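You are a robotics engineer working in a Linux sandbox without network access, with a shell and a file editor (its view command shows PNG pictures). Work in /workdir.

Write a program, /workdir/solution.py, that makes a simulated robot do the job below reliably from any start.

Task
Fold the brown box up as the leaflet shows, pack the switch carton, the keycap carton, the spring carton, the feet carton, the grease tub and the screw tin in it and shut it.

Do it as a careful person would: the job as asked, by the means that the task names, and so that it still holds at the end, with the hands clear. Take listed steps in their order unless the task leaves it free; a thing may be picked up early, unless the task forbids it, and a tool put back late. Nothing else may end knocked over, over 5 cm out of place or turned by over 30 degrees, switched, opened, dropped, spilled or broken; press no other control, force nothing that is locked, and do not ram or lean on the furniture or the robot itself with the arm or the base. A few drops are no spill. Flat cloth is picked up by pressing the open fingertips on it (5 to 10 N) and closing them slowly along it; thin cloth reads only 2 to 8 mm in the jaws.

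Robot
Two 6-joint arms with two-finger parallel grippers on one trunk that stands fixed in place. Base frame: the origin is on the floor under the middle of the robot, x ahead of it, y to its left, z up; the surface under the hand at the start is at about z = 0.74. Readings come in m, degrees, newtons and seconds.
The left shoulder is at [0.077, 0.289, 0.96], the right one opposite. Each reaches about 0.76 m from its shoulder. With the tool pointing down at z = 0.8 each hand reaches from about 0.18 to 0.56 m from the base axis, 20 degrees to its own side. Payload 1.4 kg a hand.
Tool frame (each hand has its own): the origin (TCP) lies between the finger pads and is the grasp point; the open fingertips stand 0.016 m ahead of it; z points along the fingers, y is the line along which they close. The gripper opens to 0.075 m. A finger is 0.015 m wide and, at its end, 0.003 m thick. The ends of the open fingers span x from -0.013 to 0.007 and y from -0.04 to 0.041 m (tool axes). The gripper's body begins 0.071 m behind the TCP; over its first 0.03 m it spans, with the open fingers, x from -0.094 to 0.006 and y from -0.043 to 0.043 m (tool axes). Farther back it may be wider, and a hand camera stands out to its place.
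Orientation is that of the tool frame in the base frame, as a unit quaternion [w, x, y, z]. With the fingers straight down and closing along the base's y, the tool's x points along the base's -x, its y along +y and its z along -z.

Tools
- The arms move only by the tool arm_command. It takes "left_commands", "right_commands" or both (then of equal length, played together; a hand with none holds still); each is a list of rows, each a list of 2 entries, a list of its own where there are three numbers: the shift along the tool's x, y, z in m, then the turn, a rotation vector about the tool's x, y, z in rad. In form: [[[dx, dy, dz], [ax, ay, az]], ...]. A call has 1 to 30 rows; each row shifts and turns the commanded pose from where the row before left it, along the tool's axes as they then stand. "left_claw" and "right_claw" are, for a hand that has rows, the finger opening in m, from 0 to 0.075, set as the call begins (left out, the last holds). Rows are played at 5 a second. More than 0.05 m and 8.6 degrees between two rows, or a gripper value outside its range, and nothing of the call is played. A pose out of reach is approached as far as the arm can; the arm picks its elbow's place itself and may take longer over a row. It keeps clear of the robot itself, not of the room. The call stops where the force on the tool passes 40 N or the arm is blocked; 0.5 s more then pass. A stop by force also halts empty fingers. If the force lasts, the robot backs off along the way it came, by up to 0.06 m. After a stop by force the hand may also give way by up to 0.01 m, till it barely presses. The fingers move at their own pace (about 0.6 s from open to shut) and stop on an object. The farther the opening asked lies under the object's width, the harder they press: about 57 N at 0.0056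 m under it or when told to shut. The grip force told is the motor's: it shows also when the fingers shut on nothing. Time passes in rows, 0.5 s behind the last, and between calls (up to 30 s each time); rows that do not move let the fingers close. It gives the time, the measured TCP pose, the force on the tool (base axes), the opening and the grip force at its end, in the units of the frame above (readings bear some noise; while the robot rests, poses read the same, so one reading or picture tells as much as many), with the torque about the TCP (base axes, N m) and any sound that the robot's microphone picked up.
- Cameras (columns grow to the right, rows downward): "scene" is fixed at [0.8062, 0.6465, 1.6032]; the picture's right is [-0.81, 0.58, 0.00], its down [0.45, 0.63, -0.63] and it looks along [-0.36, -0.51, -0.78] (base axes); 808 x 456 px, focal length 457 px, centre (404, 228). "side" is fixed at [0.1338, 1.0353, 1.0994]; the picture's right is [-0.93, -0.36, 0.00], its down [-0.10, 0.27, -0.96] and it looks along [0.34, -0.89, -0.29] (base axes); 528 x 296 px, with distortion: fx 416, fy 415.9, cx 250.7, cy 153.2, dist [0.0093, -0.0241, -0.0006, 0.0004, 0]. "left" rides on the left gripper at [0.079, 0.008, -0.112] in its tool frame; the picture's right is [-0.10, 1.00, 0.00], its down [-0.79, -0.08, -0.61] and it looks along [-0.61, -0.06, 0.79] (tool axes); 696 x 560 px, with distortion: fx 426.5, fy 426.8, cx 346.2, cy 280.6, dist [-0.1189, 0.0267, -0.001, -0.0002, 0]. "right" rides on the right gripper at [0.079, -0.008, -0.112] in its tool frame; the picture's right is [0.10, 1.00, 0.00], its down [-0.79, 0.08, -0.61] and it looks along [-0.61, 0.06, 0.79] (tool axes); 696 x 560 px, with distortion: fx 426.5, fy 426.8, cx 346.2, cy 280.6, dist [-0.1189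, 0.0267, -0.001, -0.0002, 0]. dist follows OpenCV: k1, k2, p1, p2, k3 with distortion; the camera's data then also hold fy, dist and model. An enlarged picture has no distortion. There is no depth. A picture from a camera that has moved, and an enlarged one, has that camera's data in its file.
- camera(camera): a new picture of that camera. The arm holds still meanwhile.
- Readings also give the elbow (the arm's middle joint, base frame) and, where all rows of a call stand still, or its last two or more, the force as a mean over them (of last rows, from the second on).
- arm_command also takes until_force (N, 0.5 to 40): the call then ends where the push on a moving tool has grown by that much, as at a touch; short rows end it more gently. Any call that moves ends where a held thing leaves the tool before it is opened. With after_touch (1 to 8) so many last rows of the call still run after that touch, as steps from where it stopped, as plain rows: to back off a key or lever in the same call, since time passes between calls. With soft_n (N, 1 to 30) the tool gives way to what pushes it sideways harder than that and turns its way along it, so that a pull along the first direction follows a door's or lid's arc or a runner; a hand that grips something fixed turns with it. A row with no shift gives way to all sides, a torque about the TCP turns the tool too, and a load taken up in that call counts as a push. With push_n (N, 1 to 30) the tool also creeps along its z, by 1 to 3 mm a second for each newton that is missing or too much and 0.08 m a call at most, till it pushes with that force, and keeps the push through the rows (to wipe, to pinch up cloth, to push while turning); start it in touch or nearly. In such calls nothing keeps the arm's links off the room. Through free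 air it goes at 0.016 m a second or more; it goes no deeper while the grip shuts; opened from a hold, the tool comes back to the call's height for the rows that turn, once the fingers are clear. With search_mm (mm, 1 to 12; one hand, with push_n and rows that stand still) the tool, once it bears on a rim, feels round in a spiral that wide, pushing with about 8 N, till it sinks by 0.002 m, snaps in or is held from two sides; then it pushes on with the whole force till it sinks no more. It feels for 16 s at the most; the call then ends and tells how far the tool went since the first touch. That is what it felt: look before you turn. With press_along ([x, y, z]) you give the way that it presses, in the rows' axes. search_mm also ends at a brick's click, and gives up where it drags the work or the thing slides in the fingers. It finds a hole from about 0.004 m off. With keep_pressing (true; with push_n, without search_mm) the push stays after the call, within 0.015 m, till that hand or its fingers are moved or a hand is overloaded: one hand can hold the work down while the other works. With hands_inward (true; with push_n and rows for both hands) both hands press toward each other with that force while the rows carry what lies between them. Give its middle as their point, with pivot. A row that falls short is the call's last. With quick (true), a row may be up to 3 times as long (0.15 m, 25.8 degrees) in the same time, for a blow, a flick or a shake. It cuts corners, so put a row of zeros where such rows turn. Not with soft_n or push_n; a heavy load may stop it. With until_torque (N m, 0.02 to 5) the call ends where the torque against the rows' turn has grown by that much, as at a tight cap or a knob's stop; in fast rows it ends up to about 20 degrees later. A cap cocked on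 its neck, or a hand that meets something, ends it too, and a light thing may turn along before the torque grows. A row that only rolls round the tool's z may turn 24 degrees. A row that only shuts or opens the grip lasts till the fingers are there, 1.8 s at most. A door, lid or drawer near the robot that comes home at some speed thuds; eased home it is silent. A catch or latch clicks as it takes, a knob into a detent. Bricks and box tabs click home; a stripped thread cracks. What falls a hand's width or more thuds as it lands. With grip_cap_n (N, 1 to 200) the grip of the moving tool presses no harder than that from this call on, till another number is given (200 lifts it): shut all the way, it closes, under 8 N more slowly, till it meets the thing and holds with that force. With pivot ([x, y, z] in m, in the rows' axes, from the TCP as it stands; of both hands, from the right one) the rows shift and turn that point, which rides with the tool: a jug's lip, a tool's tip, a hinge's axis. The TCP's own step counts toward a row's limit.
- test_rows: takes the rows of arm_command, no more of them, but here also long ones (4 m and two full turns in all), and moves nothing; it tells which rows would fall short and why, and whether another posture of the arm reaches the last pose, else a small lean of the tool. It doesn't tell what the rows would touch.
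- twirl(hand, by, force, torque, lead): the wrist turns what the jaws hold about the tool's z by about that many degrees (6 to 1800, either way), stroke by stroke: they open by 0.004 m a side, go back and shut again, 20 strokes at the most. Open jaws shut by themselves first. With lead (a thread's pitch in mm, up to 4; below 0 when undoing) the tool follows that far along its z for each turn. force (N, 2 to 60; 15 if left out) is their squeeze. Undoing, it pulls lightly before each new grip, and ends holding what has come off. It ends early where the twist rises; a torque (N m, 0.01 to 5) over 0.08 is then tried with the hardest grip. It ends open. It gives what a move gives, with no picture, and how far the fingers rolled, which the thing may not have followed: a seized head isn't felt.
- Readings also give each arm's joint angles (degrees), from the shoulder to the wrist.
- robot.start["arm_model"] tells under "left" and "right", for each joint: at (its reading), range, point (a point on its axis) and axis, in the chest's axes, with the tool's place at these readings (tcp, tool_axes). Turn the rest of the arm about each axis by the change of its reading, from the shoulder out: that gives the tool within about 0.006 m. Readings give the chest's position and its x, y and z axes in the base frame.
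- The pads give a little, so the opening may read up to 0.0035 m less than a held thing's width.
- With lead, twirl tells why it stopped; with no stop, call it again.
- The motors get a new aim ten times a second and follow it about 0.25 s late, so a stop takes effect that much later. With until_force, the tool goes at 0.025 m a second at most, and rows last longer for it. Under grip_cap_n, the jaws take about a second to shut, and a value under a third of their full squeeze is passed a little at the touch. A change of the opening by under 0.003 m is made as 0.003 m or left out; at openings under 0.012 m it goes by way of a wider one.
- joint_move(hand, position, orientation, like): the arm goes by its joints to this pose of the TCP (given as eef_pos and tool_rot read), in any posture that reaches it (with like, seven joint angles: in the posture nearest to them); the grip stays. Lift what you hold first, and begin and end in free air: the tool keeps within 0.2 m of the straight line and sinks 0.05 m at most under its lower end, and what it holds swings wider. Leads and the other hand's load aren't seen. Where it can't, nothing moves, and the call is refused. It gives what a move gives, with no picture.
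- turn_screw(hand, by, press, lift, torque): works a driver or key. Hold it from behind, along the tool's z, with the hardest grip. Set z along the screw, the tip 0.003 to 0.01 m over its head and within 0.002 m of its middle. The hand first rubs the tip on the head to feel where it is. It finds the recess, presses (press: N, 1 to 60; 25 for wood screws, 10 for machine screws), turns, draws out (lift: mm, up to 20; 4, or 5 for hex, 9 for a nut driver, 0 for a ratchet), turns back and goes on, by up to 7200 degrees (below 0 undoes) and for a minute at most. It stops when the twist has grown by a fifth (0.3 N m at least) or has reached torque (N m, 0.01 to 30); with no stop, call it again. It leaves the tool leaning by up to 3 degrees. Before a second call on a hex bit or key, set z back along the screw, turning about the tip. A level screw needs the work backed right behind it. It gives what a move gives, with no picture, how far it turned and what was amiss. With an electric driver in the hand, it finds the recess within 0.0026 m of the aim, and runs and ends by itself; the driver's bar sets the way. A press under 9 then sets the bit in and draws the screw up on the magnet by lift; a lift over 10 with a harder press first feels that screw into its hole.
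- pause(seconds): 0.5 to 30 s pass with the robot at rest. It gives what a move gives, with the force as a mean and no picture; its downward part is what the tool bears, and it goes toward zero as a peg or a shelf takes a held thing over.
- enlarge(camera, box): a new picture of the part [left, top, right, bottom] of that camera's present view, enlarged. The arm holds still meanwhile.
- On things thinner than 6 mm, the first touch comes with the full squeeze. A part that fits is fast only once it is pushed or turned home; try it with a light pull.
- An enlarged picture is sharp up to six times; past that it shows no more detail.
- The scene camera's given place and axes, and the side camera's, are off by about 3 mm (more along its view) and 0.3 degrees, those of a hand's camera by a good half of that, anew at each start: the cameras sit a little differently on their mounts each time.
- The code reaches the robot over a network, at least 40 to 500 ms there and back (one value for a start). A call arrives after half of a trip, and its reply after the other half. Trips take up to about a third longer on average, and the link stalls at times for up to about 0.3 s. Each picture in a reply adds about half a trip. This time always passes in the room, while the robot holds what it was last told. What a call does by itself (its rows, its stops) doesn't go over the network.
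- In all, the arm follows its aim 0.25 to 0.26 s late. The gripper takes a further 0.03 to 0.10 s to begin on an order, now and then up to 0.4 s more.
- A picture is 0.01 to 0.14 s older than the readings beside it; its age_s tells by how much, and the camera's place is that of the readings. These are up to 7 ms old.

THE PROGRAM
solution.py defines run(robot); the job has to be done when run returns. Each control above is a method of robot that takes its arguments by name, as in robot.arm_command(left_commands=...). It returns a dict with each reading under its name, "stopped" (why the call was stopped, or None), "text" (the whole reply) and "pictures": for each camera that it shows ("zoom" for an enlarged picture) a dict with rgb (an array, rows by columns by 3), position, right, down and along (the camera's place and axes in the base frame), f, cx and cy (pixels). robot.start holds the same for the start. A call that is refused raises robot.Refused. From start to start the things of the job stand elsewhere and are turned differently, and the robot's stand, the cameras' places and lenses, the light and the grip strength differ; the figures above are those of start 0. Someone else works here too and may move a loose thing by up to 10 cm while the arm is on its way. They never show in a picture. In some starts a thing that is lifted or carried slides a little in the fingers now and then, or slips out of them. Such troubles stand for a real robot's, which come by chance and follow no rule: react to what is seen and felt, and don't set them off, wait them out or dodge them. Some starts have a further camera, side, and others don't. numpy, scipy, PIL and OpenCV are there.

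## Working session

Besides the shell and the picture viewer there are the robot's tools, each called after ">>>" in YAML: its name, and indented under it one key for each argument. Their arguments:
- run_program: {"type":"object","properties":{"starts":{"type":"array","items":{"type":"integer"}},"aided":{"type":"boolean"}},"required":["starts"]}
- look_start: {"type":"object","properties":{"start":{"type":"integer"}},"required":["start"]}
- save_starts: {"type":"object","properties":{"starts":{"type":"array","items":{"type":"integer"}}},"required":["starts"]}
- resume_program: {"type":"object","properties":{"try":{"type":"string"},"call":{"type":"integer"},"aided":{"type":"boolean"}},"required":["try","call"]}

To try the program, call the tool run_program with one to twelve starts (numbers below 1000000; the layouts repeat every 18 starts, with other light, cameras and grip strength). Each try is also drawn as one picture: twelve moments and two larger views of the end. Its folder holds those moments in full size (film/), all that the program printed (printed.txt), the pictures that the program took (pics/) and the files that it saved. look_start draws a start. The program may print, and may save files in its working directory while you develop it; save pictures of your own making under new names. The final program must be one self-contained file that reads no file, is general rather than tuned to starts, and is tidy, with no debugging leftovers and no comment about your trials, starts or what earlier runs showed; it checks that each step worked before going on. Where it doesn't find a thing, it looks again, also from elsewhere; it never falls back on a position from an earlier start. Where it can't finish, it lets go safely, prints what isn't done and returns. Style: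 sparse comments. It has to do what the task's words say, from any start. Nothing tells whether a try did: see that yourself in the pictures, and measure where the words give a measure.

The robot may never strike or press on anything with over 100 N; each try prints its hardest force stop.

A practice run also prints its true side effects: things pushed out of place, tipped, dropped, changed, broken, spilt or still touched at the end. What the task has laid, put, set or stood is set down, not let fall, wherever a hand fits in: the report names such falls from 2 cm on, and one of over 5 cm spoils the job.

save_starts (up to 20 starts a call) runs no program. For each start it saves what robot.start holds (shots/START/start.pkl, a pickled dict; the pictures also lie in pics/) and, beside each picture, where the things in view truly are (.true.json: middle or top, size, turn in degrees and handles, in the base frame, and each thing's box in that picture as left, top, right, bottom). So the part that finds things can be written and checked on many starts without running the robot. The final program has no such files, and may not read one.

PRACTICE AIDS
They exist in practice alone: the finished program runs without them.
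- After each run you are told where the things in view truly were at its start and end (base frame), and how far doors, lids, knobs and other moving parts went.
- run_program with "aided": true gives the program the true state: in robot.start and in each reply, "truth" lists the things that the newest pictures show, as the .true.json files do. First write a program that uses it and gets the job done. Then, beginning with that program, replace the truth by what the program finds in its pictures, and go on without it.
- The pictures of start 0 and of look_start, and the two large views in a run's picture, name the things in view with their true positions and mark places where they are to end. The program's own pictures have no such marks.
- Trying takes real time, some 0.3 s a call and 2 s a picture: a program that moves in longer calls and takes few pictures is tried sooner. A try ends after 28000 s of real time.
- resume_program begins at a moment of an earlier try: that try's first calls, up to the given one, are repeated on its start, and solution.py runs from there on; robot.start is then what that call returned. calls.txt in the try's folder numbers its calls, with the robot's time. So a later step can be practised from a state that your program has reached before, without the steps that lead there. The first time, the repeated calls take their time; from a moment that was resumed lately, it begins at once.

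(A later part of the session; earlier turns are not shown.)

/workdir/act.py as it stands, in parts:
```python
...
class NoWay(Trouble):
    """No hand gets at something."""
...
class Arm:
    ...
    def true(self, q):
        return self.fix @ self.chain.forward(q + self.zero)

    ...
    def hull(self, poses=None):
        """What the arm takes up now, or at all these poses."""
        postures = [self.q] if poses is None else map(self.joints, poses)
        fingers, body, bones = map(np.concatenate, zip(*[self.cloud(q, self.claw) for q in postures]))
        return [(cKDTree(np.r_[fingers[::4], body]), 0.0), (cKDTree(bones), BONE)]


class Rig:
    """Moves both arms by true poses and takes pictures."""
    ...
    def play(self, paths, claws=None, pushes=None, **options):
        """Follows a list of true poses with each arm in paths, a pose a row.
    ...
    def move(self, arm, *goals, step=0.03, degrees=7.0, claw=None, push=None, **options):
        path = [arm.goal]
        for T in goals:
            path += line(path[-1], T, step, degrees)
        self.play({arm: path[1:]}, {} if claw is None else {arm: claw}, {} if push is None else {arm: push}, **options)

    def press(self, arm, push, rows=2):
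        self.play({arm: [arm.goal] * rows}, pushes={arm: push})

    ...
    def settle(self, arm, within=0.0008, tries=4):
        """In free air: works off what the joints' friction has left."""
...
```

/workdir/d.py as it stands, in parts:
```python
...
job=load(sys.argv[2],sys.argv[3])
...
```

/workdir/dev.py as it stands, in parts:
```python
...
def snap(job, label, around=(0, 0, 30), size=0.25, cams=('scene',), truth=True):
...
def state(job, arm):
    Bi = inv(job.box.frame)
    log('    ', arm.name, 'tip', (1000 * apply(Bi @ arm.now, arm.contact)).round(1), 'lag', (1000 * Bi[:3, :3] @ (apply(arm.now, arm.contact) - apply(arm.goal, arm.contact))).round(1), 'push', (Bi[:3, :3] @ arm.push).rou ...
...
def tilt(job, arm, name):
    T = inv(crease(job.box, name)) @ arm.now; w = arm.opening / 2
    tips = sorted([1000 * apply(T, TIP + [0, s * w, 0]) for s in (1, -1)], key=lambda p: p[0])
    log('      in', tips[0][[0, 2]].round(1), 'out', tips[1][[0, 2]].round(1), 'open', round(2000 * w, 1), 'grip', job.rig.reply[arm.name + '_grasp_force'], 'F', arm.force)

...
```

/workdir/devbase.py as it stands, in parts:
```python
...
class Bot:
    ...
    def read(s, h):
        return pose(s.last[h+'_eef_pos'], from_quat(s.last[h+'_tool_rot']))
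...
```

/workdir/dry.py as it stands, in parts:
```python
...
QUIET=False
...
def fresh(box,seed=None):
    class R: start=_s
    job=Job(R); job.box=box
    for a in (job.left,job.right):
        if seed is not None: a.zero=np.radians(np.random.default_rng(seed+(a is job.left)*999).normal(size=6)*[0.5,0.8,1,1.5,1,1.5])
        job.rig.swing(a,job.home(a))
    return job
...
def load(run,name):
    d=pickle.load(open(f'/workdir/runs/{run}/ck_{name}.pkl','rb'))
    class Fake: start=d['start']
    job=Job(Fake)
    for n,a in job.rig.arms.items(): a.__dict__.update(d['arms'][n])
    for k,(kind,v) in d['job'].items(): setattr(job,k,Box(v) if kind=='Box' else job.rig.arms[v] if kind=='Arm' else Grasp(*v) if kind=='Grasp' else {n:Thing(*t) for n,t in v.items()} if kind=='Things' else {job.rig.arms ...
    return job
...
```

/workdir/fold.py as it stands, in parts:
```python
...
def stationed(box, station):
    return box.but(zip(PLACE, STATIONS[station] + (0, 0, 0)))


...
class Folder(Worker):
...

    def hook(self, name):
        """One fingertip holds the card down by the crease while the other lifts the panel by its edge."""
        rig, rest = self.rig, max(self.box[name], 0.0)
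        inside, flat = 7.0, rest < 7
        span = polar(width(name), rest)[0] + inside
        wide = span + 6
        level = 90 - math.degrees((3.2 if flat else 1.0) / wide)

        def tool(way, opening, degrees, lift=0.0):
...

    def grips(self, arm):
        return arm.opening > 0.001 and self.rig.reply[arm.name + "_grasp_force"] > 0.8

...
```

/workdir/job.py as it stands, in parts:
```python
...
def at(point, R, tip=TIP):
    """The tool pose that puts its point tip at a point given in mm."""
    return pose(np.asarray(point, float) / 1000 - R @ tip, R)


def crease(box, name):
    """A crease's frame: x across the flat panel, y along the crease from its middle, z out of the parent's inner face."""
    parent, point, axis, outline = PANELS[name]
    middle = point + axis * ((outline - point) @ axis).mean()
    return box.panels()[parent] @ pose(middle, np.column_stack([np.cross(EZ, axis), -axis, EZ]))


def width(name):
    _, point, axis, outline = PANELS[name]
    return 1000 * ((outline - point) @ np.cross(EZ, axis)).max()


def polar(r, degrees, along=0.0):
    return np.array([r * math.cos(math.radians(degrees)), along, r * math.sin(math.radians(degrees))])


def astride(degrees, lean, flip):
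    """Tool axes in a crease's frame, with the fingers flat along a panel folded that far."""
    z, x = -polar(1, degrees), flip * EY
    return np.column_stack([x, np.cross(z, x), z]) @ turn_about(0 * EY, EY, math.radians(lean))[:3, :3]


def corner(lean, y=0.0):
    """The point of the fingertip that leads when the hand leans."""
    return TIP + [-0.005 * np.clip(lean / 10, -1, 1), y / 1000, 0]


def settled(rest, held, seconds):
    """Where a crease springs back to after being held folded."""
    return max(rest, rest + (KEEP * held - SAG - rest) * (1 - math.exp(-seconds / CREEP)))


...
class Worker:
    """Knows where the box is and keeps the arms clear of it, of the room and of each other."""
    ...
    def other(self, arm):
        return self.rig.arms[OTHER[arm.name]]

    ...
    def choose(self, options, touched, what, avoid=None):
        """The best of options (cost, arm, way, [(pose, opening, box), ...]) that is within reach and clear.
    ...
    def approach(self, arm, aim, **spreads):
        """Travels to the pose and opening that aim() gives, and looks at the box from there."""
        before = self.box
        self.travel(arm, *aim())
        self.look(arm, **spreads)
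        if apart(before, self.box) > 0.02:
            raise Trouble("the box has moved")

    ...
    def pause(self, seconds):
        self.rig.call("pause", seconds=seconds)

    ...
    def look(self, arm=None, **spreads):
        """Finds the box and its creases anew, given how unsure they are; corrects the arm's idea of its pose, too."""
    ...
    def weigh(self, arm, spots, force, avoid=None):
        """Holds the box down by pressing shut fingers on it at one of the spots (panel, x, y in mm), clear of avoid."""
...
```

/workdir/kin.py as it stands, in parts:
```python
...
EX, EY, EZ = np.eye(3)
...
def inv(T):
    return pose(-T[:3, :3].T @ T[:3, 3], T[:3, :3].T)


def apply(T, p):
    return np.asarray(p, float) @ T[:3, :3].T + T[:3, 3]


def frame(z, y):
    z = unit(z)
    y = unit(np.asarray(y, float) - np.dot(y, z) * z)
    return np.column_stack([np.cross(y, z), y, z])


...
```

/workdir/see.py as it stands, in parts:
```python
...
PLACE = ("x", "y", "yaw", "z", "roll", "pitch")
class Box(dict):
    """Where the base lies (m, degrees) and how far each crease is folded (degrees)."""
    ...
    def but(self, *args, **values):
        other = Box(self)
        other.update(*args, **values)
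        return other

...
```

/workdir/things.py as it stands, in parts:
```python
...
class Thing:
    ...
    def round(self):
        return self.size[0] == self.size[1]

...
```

```bash
cd /workdir && cat pack.py && sed -n 1,140p see.py
```

```text
# ---------------------------------------------------------------- packing

BERTHS = {"switch carton": (46, -28), "keycap carton": (-58, 28), "spring carton": (-2, 34),
          "feet carton": (-58, -28), "grease tub": (-6, -30), "screw tin": (50, 32)}


def gripping(thing, turn, lean, lift=0.0):
    """The pose that holds a thing by its sides, turned and leaning that far."""
    low = max(0.003, thing.size[2] - 0.02) + 0.008 * math.sin(math.radians(lean))
    return at(1000 * (thing.middle + EZ * (low + lift - thing.size[2] / 2)), thing.T[:3, :3] @ rot(EZ, turn) @ leaning(lean, 0, 90))


def inside(thing, margin=0.0):
    """Whether a thing, given in the box's frame, keeps clear of where the wings and the tuck go."""
    half = thing.size / 2 if thing.round else np.abs(thing.T[:3, :3]) @ thing.size / 2
    (x, y, _), (dx, dy, _) = thing.middle, half + margin
    return abs(x) + dx < 0.088 and y - dy > -0.06 and y + dy < 0.08


class Job(Folder):
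    def note(self, thing):
        own = thing.at(inv(self.box.frame) @ thing.T)
        self.forget(thing.name)
        if inside(own):
            self.packed[thing.name] = own
        else:
            self.loose[thing.name] = thing

    def forget(self, name):
        self.loose.pop(name, None)
        self.packed.pop(name, None)

    def known(self):
        return {name: thing.at(self.box.frame @ thing.T) for name, thing in self.packed.items()} | self.loose

    def stocktake(self):
        """Looks, from one place after another, for the things whose place isn't known."""
        arm = self.right
        places = [((400, -130, 950), 0, 0), ((380, 30, 930), 10, 45), ((460, -170, 920), 15, 20), None,
                  ((330, -280, 950), 0, -20), ((300, -60, 950), 0, 30), ((480, -30, 930), 25, 35), ((420, 110, 950), 20, 50)]
        for place in places:
            missing = [name for name in SIZES if name not in self.known()]
            if not missing:
                return
            T = self.home(arm) if place is None else at(place[0], leaning(place[1], place[2], place[2] + 90))
            if self.gap(arm, arm.joints(T), OPEN) < 0.01:
                continue
            self.travel(arm, T, OPEN)
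            view = self.rig.picture("right") if place else self.rig.picture("scene", np.array([0.46, -0.05, TABLE]), 0.5)
            for name in missing:
                found = [thing for thing in find_things(view, name)
                         if all(np.linalg.norm(thing.middle - other.middle) > 0.024 for other in self.known().values())]
                if name == ROUND[0] and ROUND[1] in missing:
                    found = sorted(found[:2], key=lambda thing: shine(view, thing)) if len(found) > 1 else []
                elif name == ROUND[1] and ROUND[0] not in self.known():
                    found = []
                if found:
                    self.note(found[0])
            keep(self, view)

    def spot(self, name, near):
        """Finds a thing anew with the hand's camera, near where it was."""
        view = self.rig.picture("right")
        found = sorted(find_things(view, name, near), key=lambda thing: np.linalg.norm(thing.middle - near))
        self.forget(name)
        if found:
            self.note(found[0])
        keep(self, view, name)
        return bool(found)

    def berth(self, thing, turn, lean):
        """A place in the box for a thing held that way, in the box's frame."""
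        arm, options, points = self.right, [], next(thing.edges()) * [1, 1, 0]
        for owner, dx, dy in itertools.product(BERTHS, (0, -6, 6, -12, 12), (0, -6, 6, -12, 12)):
            x, y = np.add(BERTHS[owner], (dx, dy)) / 1000
            for yaw in range(0, 360, 30 if thing.round else 90):
                own = thing.at(pose([x, y, (CARD + thing.size[2]) / 2], rot(EZ, yaw - turn)))
                rim = apply(own.T, points)
                if inside(own, 0.006) and all(other.gap(rim) > 0.006 for other in self.packed.values()):
                    placed = own.at(self.box.frame @ own.T)
                    options.append((0.6 * math.hypot(dx, dy) + 40 * (owner != thing.name), arm, own,
                                    [(gripping(placed, turn, lean, lift), thing.width(turn) + 0.009, self.box) for lift in (0, 0.035, 0.08)]))
        return self.choose(options, ("table", "base", thing.name), f"a place for the {thing.name}")[1]

    def grip_for(self, thing):
        """How to take a thing so that it can also be set into the box: turn, lean, opening."""
        arm = self.right
        for lean, axis in itertools.product((15, 25, 5, 35, 42), (0,) if thing.round else (0, 90)):
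            width = thing.size[1 - axis // 90]
            options = [(300 * (0.024 - more) + 5 * np.linalg.norm(rotvec(arm.goal[:3, :3].T @ gripping(thing, turn, lean)[:3, :3])),
                        arm, (turn, lean, width + more), [(gripping(thing, turn, lean, lift), width + more, self.box) for lift in (0, 0.07)])
                       for turn in range(axis, 360, 15 if thing.round else 180) for more in (0.024, 0.012)]
            try:
                way = self.choose(options, ("table", "board", "base", thing.name), f"the {thing.name}")[1]
                self.berth(thing, *way[:2])
                return way
            except NoWay:
                continue
        raise NoWay(f"no hand gets at the {thing.name}")

    def take(self, name):
        """Lifts a thing by its sides; gives where it stood and how it is held, or None if it isn't where it was."""
        rig, arm = self.rig, self.right
        arm.contact = TIP
        for _ in range(4):
            thing = self.loose[name]
            turn, lean, opening = self.grip_for(thing)
            self.travel(arm, gripping(thing, turn, lean, 0.07), opening)
            if not self.spot(name, thing.middle) or name in self.packed:
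                return None
            seen = self.loose[name]
            turn += min((0,) if seen.round else (0, 180), key=lambda by: -np.trace(gripping(seen, turn + by, lean)[:3, :3].T @ arm.goal[:3, :3]))
            if np.linalg.norm(seen.middle - thing.middle) < 0.012 and (seen.size == thing.size).all() and \
                    np.linalg.norm(rotvec(gripping(seen, turn, lean)[:3, :3].T @ arm.goal[:3, :3])) < 0.25:
                break
        else:
            raise Trouble(f"the {name} isn't seen clearly")
        self.forget(name)
        rig.move(arm, gripping(seen, turn, lean, 0.03), step=0.015)
        rig.settle(arm, 0.0015)
        rig.move(arm, gripping(seen, turn, lean), step=0.008)
        rig.settle(arm, 0.0015, 2)
        rig.grip(arm, 0.0, 7, grip_cap_n=20)
        state(self, arm)
        if abs(arm.opening - seen.width(turn)) > 0.006:
            raise Trouble(f"the {name} was missed")
        arm.load = apply(inv(gripping(seen, turn, lean)) @ seen.T, block(*np.outer(seen.size, (-0.5, 0, 0.5))))
        rig.move(arm, gripping(seen, turn, lean, 0.012), gripping(seen, turn, lean, 0.06), step=0.01)
        return seen, turn, lean

    def set_down(self, thing, turn, lean):
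        rig, arm = self.rig, self.right
        rig.move(arm, gripping(thing, turn, lean, 0.08), gripping(thing, turn, lean, 0.03), step=0.015)
        rig.settle(arm, 0.0015, 2)
        rig.move(arm, gripping(thing, turn, lean, 0.008), gripping(thing, turn, lean, -0.002), step=0.005)
        state(self, arm)
        rig.grip(arm, min(arm.opening + 0.01, OPEN), 3)
        arm.load = arm.load[:0]
        rig.move(arm, gripping(thing, turn, lean, 0.025), step=0.008)
        rig.move(arm, gripping(thing, turn, lean, 0.08), step=0.015)
        rig.grip(arm, OPEN)
        self.spot(thing.name, thing.middle)

    def stow(self, thing, turn, lean):
        """Sets a lifted thing down in the box or, failing that, back where it stood."""
        arm, place = self.right, thing
        try:
            own = self.berth(thing, turn, lean)
            self.travel(arm, gripping(own.at(self.box.frame @ own.T), turn, lean, 0.08))
            before = self.box
            self.look(arm)
            if apart(before, self.box) > 0.01:
                own = self.berth(thing, turn, lean)
            place = own.at(self.box.frame @ own.T)
        finally:
            if arm.opening > 0.012:
                self.travel(arm, gripping(place, turn, lean, 0.08))
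                self.set_down(place, turn, lean)
            arm.load = arm.load[:0]

    def pack(self, name):
        if self.right in self.holds:
            self.carry(self.right, "packing")
            self.release(self.right)
            self.look(self.right)
        for _ in range(4):
            self.bring("packing", 0.025)
            self.stocktake()
            self.stock = BOARD + 0.002
            if name in self.packed:
                return
            if name not in self.loose:
                raise Trouble(f"the {name} is nowhere to be seen")
            held = self.take(name)
            if held:
                self.stow(*held)
        raise Trouble(f"the {name} doesn't get into the box")

    # ------------------------------------------------------------ the whole job

    def let_go(self):
        """Lowers the box, opens both hands and takes them out of the way."""
        rig, arms = self.rig, (self.right, self.left)
        for arm in list(self.holds)[:1]:
            if abs(self.box["roll"]) > 5 and not arm.adrift:
                with contextlib.suppress(Trouble):
                    self.steer([arm], self.box.but(z=0, roll=0, pitch=0), degrees=2)
        self.box = self.box.but(z=0, roll=0, pitch=0, **{name: 90 for name in NAMES[1:] if self.box[name] > 110})
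        self.weight, self.holds = None, {}
        for arm in arms:
            arm.load = arm.load[:0]
            with contextlib.suppress(Trouble):
                if not arm.adrift:
                    rig.press(arm, 0 * EZ, 4)
                rig.grip(arm, min(arm.opening + 0.02, OPEN), grip_cap_n=200)
        for arm in arms:
            with contextlib.suppress(Trouble):
                if arm.adrift:
                    rig.swing(arm, arm.now)
                if self.gap(arm, arm.q, arm.claw) < 0.025 or arm.now[2, 3] < TABLE + 0.06:
                    self.withdraw(arm)
        for arm in arms + arms[:1]:
            with contextlib.suppress(Trouble):
                self.rest(arm)

    def work(self):
        ears, lid = [name for name in NAMES if name.endswith("ear")], ["back", "lid", "tuck"]
        steps = [("finding the blank", self.survey, []), ("raising the sides", self.sides, ["near", "far"]),
                 ("folding the ears in", self.ears, ears), ("making the front wall", self.wall, ["front", "rim", "inner"]),
                 ("raising the lid", self.back, lid), ("folding the wings", self.wings, ["near wing", "far wing"]),
                 ("folding the tuck", self.tuck, lid)]
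        steps += [(f"packing the {name}", functools.partial(self.pack, name), []) for name in SIZES]
        steps += [("shutting the box", self.shut, lid)]
        for i, (what, step, creases) in enumerate(steps):
            if i < self.first: continue  # dev
            for attempt in range(5):
                try:
                    if attempt and i:
                        self.look(**{name: 20 for name in creases if name not in self.locked})
                    step()
                    break
                except Trouble as trouble:
                    print(f"Trouble {what}: {trouble}.")
                    log('TROUBLE', what, trouble); snap(self, 'trouble', size=0.5); state(self, self.left); state(self, self.right)
                    if STRICT: raise  # dev
                    self.let_go()
            else:
                print("Not done: " + ", ".join(step[0] for step in steps[i:]) + ".")
                return
            self.first = i + 1; save(self, str(i))  # dev
            if i == self.last: return  # dev
        print("The box is folded, packed and shut.")


# ---------------------------------------------------------------- the box

TABLE = 0.74
CARD = 0.003


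def _blank():
    """Panels as name: (parent, hinge point, hinge axis, outline); flat, in mm.

    x runs from the near side to the far side, y from the front wall to the lid."""
    def mirrored(half):
        return half + [(-x, y) for x, y in reversed(half)]

    panels = {
        "base": (None, (0, 0), (1, 0), mirrored([(101.5, -81.5), (101.5, 81.5)])),
        "front": ("base", (0, -81.5), (-1, 0), mirrored([(102.5, -134.5), (102.5, -81.5)])),
        "rim": ("front", (0, -134.5), (-1, 0), mirrored([(98.7, -141.5), (98.7, -134.5)])),
        "inner": ("rim", (0, -141.5), (-1, 0), mirrored([(96, -192.7), (98.7, -141.5)])),
        "back": ("base", (0, 81.5), (1, 0), mirrored([(101.5, 81.5), (101.5, 134.5)])),
        "lid": ("back", (0, 134.5), (1, 0), mirrored([(97, 134.5), (97, 287.7)])),
        "tuck": ("lid", (0, 287.7), (1, 0), mirrored([(91.5, 287.7), (81, 331)])),
    }
    for name, s in (("near", -1), ("far", 1)):
        def side(points):
            return [(s * x, y) for x, y in points][::s]

        ear = [(104.5, 78), (153, 78), (153, 119), (143, 138), (104.5, 138)]
        panels[name] = ("base", (s * 101.5, 0), (0, -s), side([(101.5, -78), (154.5, -78), (154.5, 78), (101.5, 78)]))
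        panels[name + " front ear"] = (name, (0, -78), (-1, 0), side([(x, -y) for x, y in reversed(ear)]))
        panels[name + " back ear"] = (name, (0, 78), (1, 0), side(ear))
        panels[name + " wing"] = ("lid", (s * 97, 0), (0, -s), side(
            [(97, 141), (107, 143), (115, 149), (129, 167), (142.3, 191.5), (142.3, 263), (97, 281)]))
    return {name: (parent, np.r_[point, 0] / 1000, np.r_[axis, 0.0], np.c_[outline, np.zeros(len(outline))] / 1000)
            for name, (parent, point, axis, outline) in panels.items()}


PANELS = _blank()
NAMES = list(PANELS)
SLOTS = [np.array([(s * 0.0375, -0.0736, 0), (s * 0.074, -0.0736, 0), (s * 0.074, -0.078, 0), (s * 0.0375, -0.078, 0)])[::s]
         for s in (1, -1)]
PLACE = ("x", "y", "yaw", "z", "roll", "pitch")


class Box(dict):
    """Where the base lies (m, degrees) and how far each crease is folded (degrees)."""

    def __init__(self, *args, **values):
        super().__init__({key: 0.0 for key in PLACE + tuple(NAMES[1:])})
        self.update(*args, **values)

    def but(self, *args, **values):
        other = Box(self)
        other.update(*args, **values)
        return other

    @property
    def frame(self):
        R = Rot.from_euler("ZYX", [self["yaw"], self["pitch"], self["roll"]], degrees=True).as_matrix()
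        return pose([self["x"], self["y"], TABLE + CARD / 2 + self["z"]], R)

    def panels(self):
        out = {"base": self.frame}
        for name in NAMES[1:]:
            parent, point, axis, _ = PANELS[name]
            out[name] = out[parent] @ turn_about(point, axis, math.radians(self[name]))
        return out


def _free_edges(step=0.006):
    """Samples of the cut edges: panel index, point, direction (the card lies to its left)."""
    index, points, directions = [], [], []
    loops = [(i, PANELS[name][3]) for i, name in enumerate(NAMES)] + [(0, slot) for slot in SLOTS]
    for k, (i, loop) in enumerate(loops):
        for a, b in zip(loop, np.roll(loop, -1, 0)):
            length = np.linalg.norm(b - a)
            d = (b - a) / length
            n = int(length / step)
            for p in a + np.outer((np.arange(n) + 0.5) / max(n, 1), b - a):
                beyond = p + 0.0005 * np.cross(d, EZ)
                if k < len(NAMES) and any(_within(PANELS[m][3], beyond[None])[0] for m in NAMES):
                    continue
                index.append(i), points.append(p), directions.append(d)
    return np.array(index), np.array(points), np.array(directions)


def _within(outline, points, margin=0.0):
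    edge = np.roll(outline, -1, 0) - outline
    normal = np.c_[-edge[:, 1], edge[:, 0]] / np.linalg.norm(edge, axis=1)[:, None]
    return (points[:, :2] @ normal.T - (outline[:, :2] * normal).sum(1) > margin).all(1)


EDGE_PANEL, EDGE_POINT, EDGE_ALONG = _free_edges()


# ---------------------------------------------------------------- pictures

class View:
    """A picture with its camera; T is the camera's frame (right, down, along)."""

    def __init__(self, picture, T=None):
        self.rgb = picture["rgb"]
        axes = np.column_stack([picture[k] for k in ("right", "down", "along")])
        self.told = pose(picture["position"], Rot.from_matrix(axes).as_matrix())
        self.T = self.told if T is None else T
        self.f = np.array([picture["f"], picture.get("fy", picture["f"])])
        self.centre = np.array([picture["cx"], picture["cy"]]) - 0.5
        self.dist = picture.get("dist")
        self.size = np.array(self.rgb.shape[1::-1])
        self.light = cv2.GaussianBlur(np.log(self.rgb.astype(np.float32) + 12), (0, 0), 0.7)
        self.hidden = np.zeros(self.rgb.shape[:2], np.uint8)

    def pixels(self, points, T=None):
        T = self.T if T is None else T
        d = (np.asarray(points, float) - T[:3, 3]) @ T[:3, :3]
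        z = np.maximum(d[..., 2], 1e-3)
        x, y = d[..., 0] / z, d[..., 1] / z
        if self.dist is not None:
            k1, k2, p1, p2, k3 = self.dist
            r2 = np.minimum(x * x + y * y, 2.0)
            s = 1 + r2 * (k1 + r2 * (k2 + r2 * k3))
            x, y = x * s + 2 * p1 * x * y + p2 * (r2 + 2 * x * x), y * s + p1 * (r2 + 2 * y * y) + 2 * p2 * x * y
        return np.stack([x, y], -1) * self.f + self.centre

    def sample(self, image, uv):
        uv = np.asarray(uv, np.float32)
        grid = uv.reshape(len(uv), -1, 2)
        out = cv2.remap(image, grid, None, cv2.INTER_LINEAR, borderMode=cv2.BORDER_REPLICATE)
        return out.reshape(uv.shape[:-1] + image.shape[2:])

    def shows(self, uv, margin=3):
        inside = ((uv > margin) & (uv < self.size - 1 - margin)).all(-1)
        ij = np.clip(np.nan_to_num(uv), 0, self.size - 1).astype(int)
        return inside & (self.hidden[ij[..., 1], ij[..., 0]] == 0)

    def hide(self, solids):
        for corners in solids:
            depth = (corners - self.T[:3, 3]) @ self.T[:3, 2]
            if depth.min() > 0.015:
```

View /workdir/start0/pics/000_scene.png

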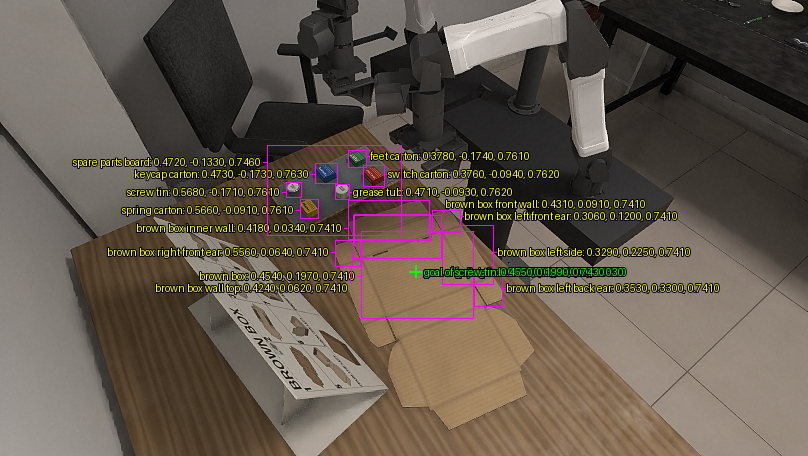

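```bash
cd /workdir && grep -n "def hand_solids" -A22 see.py && cat mk.sh last.sh lg.sh d.py t28.py && cat dry.py && ./lg.sh 051_start9 150 260 170 | grep -v "^      in" | head -60
```

```text
149:def hand_solids(opening, grow=0.0):
150-    """Convex parts of a hand, in its tool frame."""
151-    g, half = grow, opening / 2
152-    parts = [block((-0.094 - g, 0.008 + g), (-0.048 - g, 0.048 + g), (-0.1, -0.069 + 2 * g)),
153-             block((-0.076 - g, -0.012 + g), (-0.032 - g, 0.032 + g), (-0.21, -0.1))]
154-    for s in (-1, 1):
155-        tip, waist, root = (block((x - g, 0.007 + g), (s * (half - g), s * (half + thick + g)), (z,)) for x, thick, z in (
156-            (-0.009, 0.003, 0.016 + g), (-0.032, 0.008, -0.012), (-0.072, 0.026, -0.052)))
157-        heel = block((-0.094 - g, 0.007 + g), (s * (half - g), s * (half + 0.03 + g)), (-0.05, -0.075))
158-        parts += [np.r_[tip, waist], np.r_[waist, root], heel]
159-    return parts
160-
161-
162-# ---------------------------------------------------------------- fitting the box to pictures
163-
164-def edge_points(box):
165-    """The cut edges' middle line, direction and face normal in the room."""
166-    frames = np.array([T for T in map(box.panels().get, NAMES)])[EDGE_PANEL]
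167-    R = frames[:, :3, :3]
168-    return (np.einsum("nij,nj->ni", R, EDGE_POINT) + frames[:, :3, 3],
169-            np.einsum("nij,nj->ni", R, EDGE_ALONG), R[:, :, 2])
170-
171-
#!/bin/bash
# usage: mk.sh exp.py [run checkpoint]
cd /workdir
if [ -n "$2" ]; then R="('$2','$3')"; grep -h "CHECKPOINT $3 " runs/$2/log.txt; else R=None; fi
(cat kin.py see.py things.py act.py job.py fold.py pack.py devvis.py dev.py; echo "RESUME=$R"; cat $1) > solution.py
python3 -m py_compile solution.py
#!/bin/bash
d=$(ls -d /workdir/runs/* | tail -1); echo $d; cp $d/sheet0.png /workdir/sheet0.png 2>/dev/null; cp $d/sheet1.png /workdir/sheet1.png 2>/dev/null; cp $d/sheet2.png /workdir/sheet2.png 2>/dev/null; tail -${1:-70} $d/log.txt | cut -c1-${2:-220}
#!/bin/bash
# lg.sh RUN from to [cols]
grep -v "stops so far" /workdir/runs/$1/log.txt | sed -n "$2,$3p" | sed 's/np.float64//g; s/np.int64//g' | cut -c1-${4:-130}
from dry import *
exec(open(sys.argv[1]).read())
job=load(sys.argv[2],sys.argv[3])
try: experiment(job)
except Trouble as e: print('TROUBLE',e)
import dry
from dry import *
dry.QUIET=len(sys.argv)>3
def truth(n):
    T=json.load(open(f'/workdir/shots/{n}/pics/000_scene.true.json')); T=T if isinstance(T,list) else T['things']
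    b=[t for t in T if t['name']=='brown box'][0]
    return Box(x=b['centre'][0],y=b['centre'][1],yaw=b['yaw'])
_back=Job.back
def back(self):
    _back(self); self.box.update(back=36,lid=32)
Job.back=back
_tuck=Job.tuck
def tuck(self):
    _tuck(self); self.box.update(back=27,lid=26)
Job.tuck=tuck
last=int(sys.argv[1])
for n in map(int,sys.argv[2:]):
    t=time.time()
    job=fresh(truth(n%18),n); job.first=1; job.last=last
    job.stocktake=lambda: None if job.loose or job.packed else put_things(job,4)
    try: job.work(); print(n,'ok',round(time.time()-t))
    except Trouble as e: print(n,'TROUBLE',e)
import pickle,time,sys
exec(''.join(open(f'/workdir/{n}.py').read() for n in ('kin','see','things','act','job','fold','pack','devvis')))
QUIET=False
def log(*a):
    if not QUIET: print(*[str(x).replace('np.float64','').replace('np.int64','')[:70] for x in a])
def snap(*a,**k): pass
state=tilt=check=save=keep=snap
def _send(self,aims,claws,**o):
    for a,c in claws.items(): a.claw=c; a.opening=max(c,0.002)
    for a in aims: a.q=a.want.copy(); a.told=aims[a][-1]
Rig.send=_send
def _swing(self,arm,T): arm.q=arm.plan([T])[0]; arm.restart(); arm.adrift=False
Rig.swing=_swing
Rig.call=lambda self,*a,**k: None
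Job.look=lambda self,*a,**k: None
Job.grips=lambda self,arm: True
_s=pickle.load(open('/workdir/shots/4/start.pkl','rb'))
def fresh(box,seed=None):
    class R: start=_s
    job=Job(R); job.box=box
    for a in (job.left,job.right):
        if seed is not None: a.zero=np.radians(np.random.default_rng(seed+(a is job.left)*999).normal(size=6)*[0.5,0.8,1,1.5,1,1.5])
        job.rig.swing(a,job.home(a))
    return job
EARS={n:89 for n in NAMES if n.endswith(' ear')}
def load(run,name):
    d=pickle.load(open(f'/workdir/runs/{run}/ck_{name}.pkl','rb'))
    class Fake: start=d['start']
    job=Job(Fake)
    for n,a in job.rig.arms.items(): a.__dict__.update(d['arms'][n])
    for k,(kind,v) in d['job'].items(): setattr(job,k,Box(v) if kind=='Box' else job.rig.arms[v] if kind=='Arm' else Grasp(*v) if kind=='Grasp' else {n:Thing(*t) for n,t in v.items()} if kind=='Things' else {job.rig.arms[n]: Grasp(*t) for n, t in v.items()} if kind == 'Holds' else v)
    return job
WHY=['body/table','fingers/table','bones/table','platform','far','stock','card/body','card/bones','card/fingers','self','oh/hand','oh/bones','ob/hand','ob/bones']+['thing']*6
_choose=Worker.choose
def _verbose(self,options,touched,what,avoid=None):
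    try: return _choose(self,options,touched,what,avoid)
    except Trouble:
        if QUIET: raise
        rows=[]
        for cost,arm,way,keys in options:
            rooms=[arm.room(arm.joints(T)) for T,_,_ in keys]
            rows.append((-min(rooms),len(rows),arm,way,keys,rooms))
        for _,_,arm,way,keys,rooms in sorted(rows)[:8]:
            g=[]
            for T,o,b in keys:
                v=self.gap(arm,arm.joints(T),o,b,touched,avoid); g.append(f'{1000*v:.0f}'+(':'+WHY[self.why] if v<0.006 else ''))
            print('   ',arm.name,str(way)[:50].replace('np.float64',''),np.round(rooms).astype(int),' '.join(g))
        raise
Worker.choose=_verbose
Rig.clicks=2
def _lock(self,grasp,_l=Job.lock):
    _l(self,grasp); self.rig.clicks=2
Job.lock=_lock

_route=Worker.route
def _timed(self,arm,goal,opening):
    t=time.time(); p=_route(self,arm,goal,opening)
    if not QUIET: print('      route',arm.name,len(p),'rows, direct',len(stride(arm.want,goal,0.028)),round(time.time()-t,1),'s')
    return p
Worker.route=_timed

def put_things(job,n):
    T=json.load(open(f'/workdir/shots/{n}/pics/000_scene.true.json')); T=T if isinstance(T,list) else T['things']
    for t in T:
        if t['name'] in SIZES: job.loose[t['name']]=Thing(t['name'],pose(t['centre'],rot(EZ,t['yaw'])))
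import json
def _spot(self,name,near):
    if name not in self.loose: self.note(self._placed)
    return True
Job.spot=_spot
_berth=Job.berth
Job.first, Job.last, STRICT = 0, 99, True
Job.check_holds=lambda self: None
def _b(self,thing,turn,lean):
    own=_berth(self,thing,turn,lean); self._placed=own.at(self.box.frame@own.T); self._w=thing.width(turn); return own
Job.berth=_b
_grip=Rig.grip
def _g(self,arm,claw,rows=3,**o):
    _grip(self,arm,claw,rows,**o)
    if o.get('grip_cap_n')==20: arm.opening=JOB._w
Rig.grip=_g
_init=Worker.__init__
def _i(self,r):
    global JOB; JOB=self; _init(self,r)
Worker.__init__=_i
SHOTS=[]; Rig.picture=lambda *a: type('V',(),dict(rgb=0))
look 475 0.63/255 0.56/91 [-1.   0.1  0. ] err -9.2 -2.7 -0.7 far=6/6
look 494 0.66/250 0.72/83 [-1.  -0.3  0.4] err -8.8 -2.7 -0.7 far=14/14
choose the far panel's edge left (0, 0, 1, 55) -29.5 of 278
look 497 0.62/256 0.65/92 [-1.  -0.2 -0. ] err -8.9 -2.7 -0.7 far=14/14
   TEXT 506 stopped in row 8 (left hand): the force on the tool passed its limit at 40 N (the readings are from after the stop); the commanded pose is now the measured on
TROUBLE raising the sides a move was stopped: stopped in row 8 (left hand): the force on the tool passed its limit at 40 N (the readings are from after the stop); the com
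[3] trouble | x 0.3471 y 0.2016 yaw 19.4 z 0.741 tilt 0 far=28
     left tip [123.1  -1.3   8.7] lag [0. 0. 0.] push [0. 0. 0.] F [-0.3  0.3  1.9] open 49.9 grip 2.1
     right tip [-171.1 -382.   197.4] lag [4.9 1.7 4.4] push [0. 0. 0.] F [ 0.7 -0.2  0.8] open 74.9 grip 0.0
look 516 0.76/317  err -9.2 -3.3 -0.8 near=109/? nbe=0/-7 far=14/?
choose the far panel's edge left (0, 0, 1, 55) -29.5 of 278
look 519 0.71/232 0.52/96 [-0.5 -0.  -0.7] err -9.2 -2.8 -0.8 far=14/14
look 543 0.71/182 0.74/70 [-1.1 -1.2 -0.5] err -9.5 -2.6 -0.6 far=38/38
choose the far panel left ((33, -25, -20, 1), 32, [{'x': np.float6 10.2 of 61
astray {'near': 10}
look 546 0.73/272 0.55/139 [-1.1 -0.8 -1.2] err -9.7 -2.8 -0.6 far=38/38
     left tip [110.3 -25.1  34.7] lag [-2.4 -0.1  3.7] push [0. 0. 0.] F [ 2.3 -0.4  0.2] open 2.0 grip 56.0
look 552 0.58/251  err -10.5 -3.5 -0.3 near=104/84
[4] far 150 | x 0.3901 y 0.2032 yaw 23.8 z 0.743 tilt 1 far=143 ffe=-12 fbe=-12 near=84
     left tip [ 75.2 -27.7  24.9] lag [ 2.2 -2.7  8.4] push [0. 0. 0.] F [-0.8 -0.8  6.3] open 3.5 grip 56.0
look 561 0.63/278 0.35/99 [ 0.1  0.8 -0.6] err -9.6 -3.2 -0.5 near=102/84 far=88/89 ffe=0/-14 fbe=0/-14
CHECKPOINT 1 call 561
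choose the near panel left ((33, 0, 0, -1), 0, [{'x': (0. -7.5 of 81
look 565 0.70/243 0.52/78 [ 1.3 -0.   0.3] err -9.6 -3.3 -0.5 near=102/84 nfe=0/-7 nbe=0/-7
     left tip [-98.5  -1.8  33.6] lag [-3.7 -1.8  1.3] push [0. 0. 0.] F [-0.5 -0.7  0.8] open 0.0 grip 42.5
TROUBLE folding the ears in the left hand has no hold on the near panel
[5] trouble | x 0.3888 y 0.2026 yaw 23.5 z 0.741 tilt 0 near=69 nfe=-7 nbe=-7 far=89
     left tip [-98.5  -1.8  33.6] lag [-3.7 -1.8  1.3] push [0. 0. 0.] F [-0.5 -0.7  0.8] open 0.0 grip 42.5
     right tip [-232.5 -353.3  197.2] lag [4.6 1.4 4.2] push [0. 0. 0.] F [ 0.3 -0.  -0.4] open 74.9 grip 0.0
look 577 0.81/348  err -9.5 -3.6 -0.5 near=69/? nfe=-8/? nbe=-8/-7 ffe=-14/? fbe=-14/-14
choose the near panel left ((33, -25, -20, -1), 0, [{'x': np.float6 -0.8 of 93
look 580 0.78/314 0.39/70 [ 0.3 -0.9  0.8] err -9.4 -3.5 -0.5 near=69/69
     left tip [-113.3   26.    29.8] lag [ 0.  1. -1.] push [0. 0. 0.] F [-0.3 -0.4  3. ] open 2.0 grip 56.2
look 588 0.82/341 0.58/103 [-0.5 -0.8  1. ] err -9.5 -3.2 -0.5 
TROUBLE folding the ears in no hand gets at the near front ear panel
[6] trouble | x 0.3943 y 0.2153 yaw -7.6 z 0.742 tilt 0 nbe=-7 near=69 fbe=-14
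     left tip [-143.3  189.9  202.5] lag [-0.4  0.3 -0.5] push [0. 0. 0.] F [ 1.1  0.7 -1. ] open 26.1 grip 0.1
     right tip [ -20.  -436.1  197.3] lag [3.2 3.7 4.3] push [0. 0. 0.] F [-1.  -0.2  0.5] open 74.9 grip 0.1
look 599 0.84/346  err -9.2 -3.1 -0.4 near=66/69 nfe=-9/? nbe=-7/-7 ffe=-14/? fbe=-15/-14
TROUBLE folding the ears in no hand gets at the near front ear panel
[7] trouble | x 0.3943 y 0.2153 yaw -7.6 z 0.742 tilt 0 nbe=-7 near=69 fbe=-14
     left tip [-142.8  191.   203.2] lag [0.2 1.3 0.2] push [0. 0. 0.] F [-0.1  0.6 -0.1] open 46.0 grip 0.1
     right tip [ -20.5 -436.1  197.3] lag [3.2 3.7 4.3] push [0. 0. 0.] F [ 0.2  0.9 -0.2] open 74.9 grip 0.0
look 609 0.85/346  err -9.1 -3.1 -0.5 near=66/69 nfe=-9/? nbe=-7/-7 ffe=-14/? fbe=-15/-14
TROUBLE folding the ears in no hand gets at the near front ear panel
[8] trouble | x 0.3943 y 0.2153 yaw -7.6 z 0.742 tilt 0 nbe=-7 near=69 fbe=-14
     left tip [-142.6  191.   203.6] lag [0.6 1.4 0.6] push [0. 0. 0.] F [-0.   0.1  0.3] open 65.9 grip 0.0
     right tip [ -20.3 -436.2  197.3] lag [3.2 3.7 4.3] push [0. 0. 0.] F [-0.2  0.1 -0.1] open 74.9 grip 0.0
look 619 0.84/346  err -9.1 -3.1 -0.5 near=66/69 nfe=-9/? nbe=-8/-7 ffe=-14/? fbe=-15/-14
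TROUBLE folding the ears in no hand gets at the near front ear panel
[9] trouble | x 0.3943 y 0.2153 yaw -7.6 z 0.742 tilt 0 nbe=-7 near=69 fbe=-14
     left tip [-143.1  190.2  204.2] lag [0.1 0.7 1.2] push [0. 0. 0.] F [ 0.1 -0.1  0. ] open 74.9 grip 0.1
     right tip [ -20.4 -436.2  197.3] lag [3.2 3.7 4.3] push [0. 0. 0.] F [1.1 0.3 0.9] open 74.9 grip 0.0
[10] end | x 0.3943 y 0.2153 yaw -7.6 z 0.742 tilt 0 nbe=-7 near=69 fbe=-14
```

```bash
cd /workdir && cp fold.py fold_v2.py && python3 - <<'EOF'
s=open('fold.py').read()
a=s.index('    def hook(self, name):'); b=s.index('    def grips(self, arm):')
new='''    def heave(self, name):
        """While the right hand holds the base down, a left finger pushes on a low side's edge and takes it up along its arc."""
        rig, arm, opening = self.rig, self.left, 0.066

        def tool(way, degrees, out=0.0, drop=0.0):
            along, lean, flip, rake = way
            return crease(self.box, name) @ at(polar(width(name), degrees, along) + (out, 0, -1.5 - drop),
                                               astride(90 - rake, lean, flip), corner(lean, 500 * flip * opening))

        def course(way):
            rest = max(self.box[name], 0)
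            return [tool(way, rest, 6, -25), tool(way, rest, 5, min(polar(width(name), rest)[2], 12)), tool(way, 70, 0, 12)]

        options = [(0.2 * abs(way[1]) + 0.05 * abs(way[0]) + abs(way[3] - 8), arm, way,
                    [(T, opening, self.box.but({name: a})) for T, a in zip(course(way), (self.box[name],) * 2 + (70,))])
                   for way in itertools.product((0, -25, 25, -50, 50), (0, 10, -10, 20, -20), (1, -1), (8, 4))]
        way = self.choose(options, (name, "base", "table"), f"the {name} side's edge", [])[1]
        across, y = 1 if name == "near" else -1, apply(inv(self.box.frame) @ crease(self.box, name), way[0] / 1000 * EY)[1]
        self.weigh(self.right, [("base", across * x, 1000 * y) for x in (40, 55, 70, 20)], 12, arm.hull(course(way)))
        arm.contact = corner(way[1], 500 * way[2] * opening)
        self.approach(arm, lambda: (course(way)[0], opening), **{name: 3})
        inward, rest = -crease(self.box, name)[:3, 0], max(self.box[name], 0)
        rig.move(arm, tool(way, rest, 5, -6), step=0.015)
        rig.settle(arm)
        for to in (25, 70) if rest < 8 else (70,):
            drop = min(polar(width(name), rest)[2], 12)
            rig.move(arm, tool(way, rest, 4, drop), step=0.003)
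            rig.press(arm, -3 * EZ * (drop < 12))
            tilt(self, arm, name)
            rig.play({arm: [tool(way, rest, 0, drop)] * 5}, pushes={arm: 5 * inward + arm.push, self.right: -3 * inward - 12 * EZ})
            tilt(self, arm, name)
            angles = np.arange(rest, to + 1, 3)
            pushes = np.outer(np.interp(angles, (20, 70), (5, 2)), inward)
            rig.play({arm: [tool(way, a, 0, drop) for a in angles]}, pushes={arm: pushes, self.right: -0.6 * pushes - 12 * EZ})
            tilt(self, arm, name); snap(self, f'{name} {to}')
            self.pause(8)
            tilt(self, arm, name); snap(self, f'{name} {to}'); state(self, arm); state(self, self.right)
            rest, angles = settled(rest, to, 8), angles[::-2]
            rig.play({arm: [tool(way, max(a, rest), 4 * (a < rest), drop) for a in angles]}, pushes={arm: 0 * EZ, self.right: -12 * EZ})
            tilt(self, arm, name)
        self.box[name] = rest
        rig.move(arm, tool(way, rest, 8, drop), tool(way, rest, 8, -25), step=0.015)
        self.look(arm, **{name: 6})

'''
s=s[:a]+new+s[b:]
open('fold.py','w').write(s)
EOF
cat > h1.py <<'EOF'
def experiment(job):
    job.heave('near')
    snap(job,'end')
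EOF
python3 d.py h1.py 051_start0 0; python3 d.py h1.py 051_start9 0
```

```text
choose the near side's edge left (0, 0, 1, 8) -7.5 of 100
choose a place to hold the box down right (('base', 40, (0.0)), 45, np.i -2.4 of 52
      route right 21 rows, direct 20 0.3 s
      route left 16 rows, direct 15 0.3 s
choose the near side's edge left (0, 0, -1, 8) -7.5 of 50
    right (('base', 20, (0.0)), 45, np.int64(24),  [21 21] -87:ob/bones -83:ob/bones
    right (('base', 20, (0.0)), 45, np.int64(24),  [20 21] -85:ob/bones -83:ob/bones
    right (('base', 20, (0.0)), 45, np.int64(54),  [17 17] -80:ob/bones -82:ob/bones
    right (('base', 20, (0.0)), 45, np.int64(-6),  [17 17] -80:ob/bones -83:ob/bones
    right (('base', 40, (0.0)), 45, np.int64(24),  [16 16] -86:ob/bones -89:ob/bones
    right (('base', 40, (0.0)), 45, np.int64(24),  [16 16] -79:ob/bones -74:ob/bones
    right (('base', 20, (0.0)), 45, np.int64(24),  [15 15] -85:ob/bones -83:ob/bones
    right (('base', 20, (0.0)), 45, np.int64(24),  [15 15] -84:ob/bones -89:ob/bones
TROUBLE no hand gets at a place to hold the box down
```

```bash
cd /workdir && cat > t29.py <<'EOF'
import dry
from dry import *
dry.QUIET=True
def truth(n):
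    T=json.load(open(f'/workdir/shots/{n}/pics/000_scene.true.json')); T=T if isinstance(T,list) else T['things']
    b=[t for t in T if t['name']=='brown box'][0]
    return Box(x=b['centre'][0],y=b['centre'][1],yaw=b['yaw'])
def test(job,name,arm,along):
    self=job; opening=0.066
    def tool(way, degrees, out=0.0, drop=0.0):
        along, lean, flip, rake = way
        return crease(self.box, name) @ at(polar(width(name), degrees, along) + (out, 0, -1.5 - drop), astride(90 - rake, lean, flip), corner(lean, 500 * flip * opening))
    def course(way): return [tool(way, 0, 6, -25), tool(way, 0, 5, 0), tool(way, 70, 0, 12)]
    s=np.sign(crease(self.box,name)[:3,1]@self.box.frame[:3,1])
    res=[]
    for lean in (-25,0,25):
        options = [(abs(way[3] - 8), arm, way, [(T, opening, self.box.but({name: a})) for T, a in zip(course(way), (0,0,70))]) for way in itertools.product((s*along,), (lean,), (1, -1), (8, 4,16))]
        ok='.'
        for o in sorted(options,key=lambda o:o[0]):
            try: way=self.choose([o],(name,'base','table'),'',[])[1]
            except NoWay: continue
            ok='p' if ok=='.' else ok
            across=1 if name=='near' else -1
            try:
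                self.weight=None; self.weigh(self.other(arm),[('base',across*x,along) for x in (40,70,10)],12,arm.hull(course(way))); ok='#'; break
            except NoWay: pass
        res.append(ok)
    return ''.join(res)
Worker.travel=lambda *a,**k: None
Rig.move=Rig.press=lambda *a,**k: None
for n in (0,3,9,10,12,16,'S','T'):
    box=truth(n) if isinstance(n,int) else stationed(Box(near=88),'sides') if n=='S' else Box(near=88,x=0.39,y=0.21,yaw=0)
    job=fresh(box); name='near' if isinstance(n,int) else 'far'
    print(n,[round(box[k],3) for k in PLACE[:3]],'L',[test(job,name,job.left,a) for a in (-60,0,60)],'R',[test(job,name,job.right,a) for a in (-60,0,60)],flush=True)
EOF
timeout 560 python3 t29.py
```

```text
0 [0.454, 0.197, -13.0] L ['###', '###', 'ppp'] R ['#..', '#..', '...']
3 [0.459, 0.234, -11.0] L ['###', '###', 'ppp'] R ['#..', '...', '...']
9 [0.442, 0.219, 29.0] L ['p..', 'ppp', 'ppp'] R ['##.', '#.#', '#..']
10 [0.475, 0.222, 22.0] L ['p..', 'ppp', 'ppp'] R ['#..', '#..', '...']
12 [0.419, 0.158, 0.0] L ['#.#', '###', '#pp'] R ['##.', '#..', '#..']
16 [0.484, 0.184, 6.0] L ['p.#', 'pp#', 'ppp'] R ['#..', '#..', '...']
S [0.385, 0.215, 22] L ['#.#', '###', '##p'] R ['...', '...', '...']
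T [0.39, 0.21, 0] L ['###', '###', '##p'] R ['...', '...', '...']
```

```bash
cd /workdir && python3 - <<'EOF'
s=open('fold.py').read()
a=s.index('    def heave(self, name):'); b=s.index('    def grips(self, arm):')
new='''    def heave(self, name):
        """While one hand holds the base down, a finger of the other pushes on a low side's edge and takes it up along its arc."""
        rig, opening, s = self.rig, 0.066, 1 if name == "far" else -1

        def tool(way, degrees, out=0.0, drop=0.0):
            along, lean, flip, rake = way
            return crease(self.box, name) @ at(polar(width(name), degrees, s * along) + (out, 0, -1.5 - drop),
                                               astride(90 - rake, lean, flip), corner(lean, 500 * flip * opening))

        def course(way):
            rest = max(self.box[name], 0)
            return [tool(way, rest, 6, -25), tool(way, rest, 5, min(polar(width(name), rest)[2], 12)), tool(way, 70, 0, 12)]

        for lean, arm, along, flip in itertools.product((0, -15, 15, -25, 25), (self.left, self.right), (0, -55), (1, -1)):
            options = [(abs(way[3] - 8), arm, way, [(T, opening, self.box.but({name: a})) for T, a in zip(course(way), [self.box[name]] * 2 + [70])])
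                       for way in itertools.product([along], [lean], [flip], (8, 4, 14))]
            with contextlib.suppress(NoWay):
                way = self.choose(options, (name, "base", "table"), "", [])[1]
                self.weigh(self.other(arm), [("base", -s * x, along) for x in (40, 70, 10)], 12, arm.hull(course(way)) + arm.hull())
                break
        else:
            raise NoWay(f"no hand gets at the {name} side's edge")
        arm.contact = corner(way[1], 500 * way[2] * opening)
        self.approach(arm, lambda: (course(way)[0], opening), **{name: 3})
        inward, rest = -crease(self.box, name)[:3, 0], max(self.box[name], 0)
        rig.move(arm, tool(way, rest, 5, -6), step=0.015)
        rig.settle(arm)
        for to in (25, 70) if rest < 8 else (70,):
            drop = min(polar(width(name), rest)[2], 12)
            rig.move(arm, tool(way, rest, 4, drop), step=0.003)
            rig.press(arm, -3 * EZ * (drop < 12))
            tilt(self, arm, name)
            rig.play({arm: [tool(way, rest, 0, drop)] * 5}, pushes={arm: 5 * inward + arm.push, self.weight: -3 * inward - 12 * EZ})
            tilt(self, arm, name)
            angles = np.arange(rest, to + 1, 3)
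            pushes = np.outer(np.interp(angles, (20, 70), (5, 2)), inward)
            rig.play({arm: [tool(way, a, 0, drop) for a in angles]}, pushes={arm: pushes, self.weight: -0.6 * pushes - 12 * EZ})
            tilt(self, arm, name); snap(self, f'{name} {to}')
            self.pause(8)
            tilt(self, arm, name); snap(self, f'{name} {to}'); state(self, arm); state(self, self.weight)
            rest, angles = settled(rest, to, 8), angles[::-2]
            rig.play({arm: [tool(way, max(a, rest), 4 * (a < rest), drop) for a in angles]}, pushes={arm: 0 * EZ, self.weight: -12 * EZ})
            tilt(self, arm, name)
        self.box[name] = rest
        rig.move(arm, tool(way, rest, 8, drop), tool(way, rest, 8, -25), step=0.015)
        self.look(arm, **{name: 6})

'''
s=s[:a]+new+s[b:]
open('fold.py','w').write(s)
s=open('dry.py').read()
s=s.replace("        if QUIET: raise\n","        if QUIET or not what or 'hold the box' in what: raise\n")
open('dry.py','w').write(s)
EOF
python3 -c "
from dry import *
print(crease(Box(),'near')[:3,:3], crease(Box(),'far')[:3,:3])"
time python3 d.py h1.py 051_start0 0; time python3 d.py h1.py 051_start9 0
```

```text
[[-1.  0.  0.]
 [ 0. -1.  0.]
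 [ 0.  0.  1.]] [[1. 0. 0.]
 [0. 1. 0.]
 [0. 0. 1.]]
choose  left (0, 0, 1, 8) -7.5 of 3
choose a place to hold the box down right (('base', 40, 0), 45, (61), np.i -2.4 of 44
      route right 21 rows, direct 20 0.4 s
      route left 16 rows, direct 15 0.3 s
choose  left (0, 0, -1, 8) -7.5 of 3
choose  left (-55, 0, -1, 14) 10.9 of 3
choose  right (-55, 0, 1, 8) -1.6 of 2
choose a place to hold the box down left (('base', 40, -55), 45, (-104),  -5.5 of 376
      route left 16 rows, direct 15 0.3 s
      route right 18 rows, direct 17 0.3 s
real	0m1.887s
user	0m1.957s
sys	0m0.079s

real	0m3.235s
user	0m3.296s
sys	0m0.068s
```

```bash
cd /workdir && ./mk.sh h1.py 051_start0 0
```

```text
CHECKPOINT 0 call 33
```

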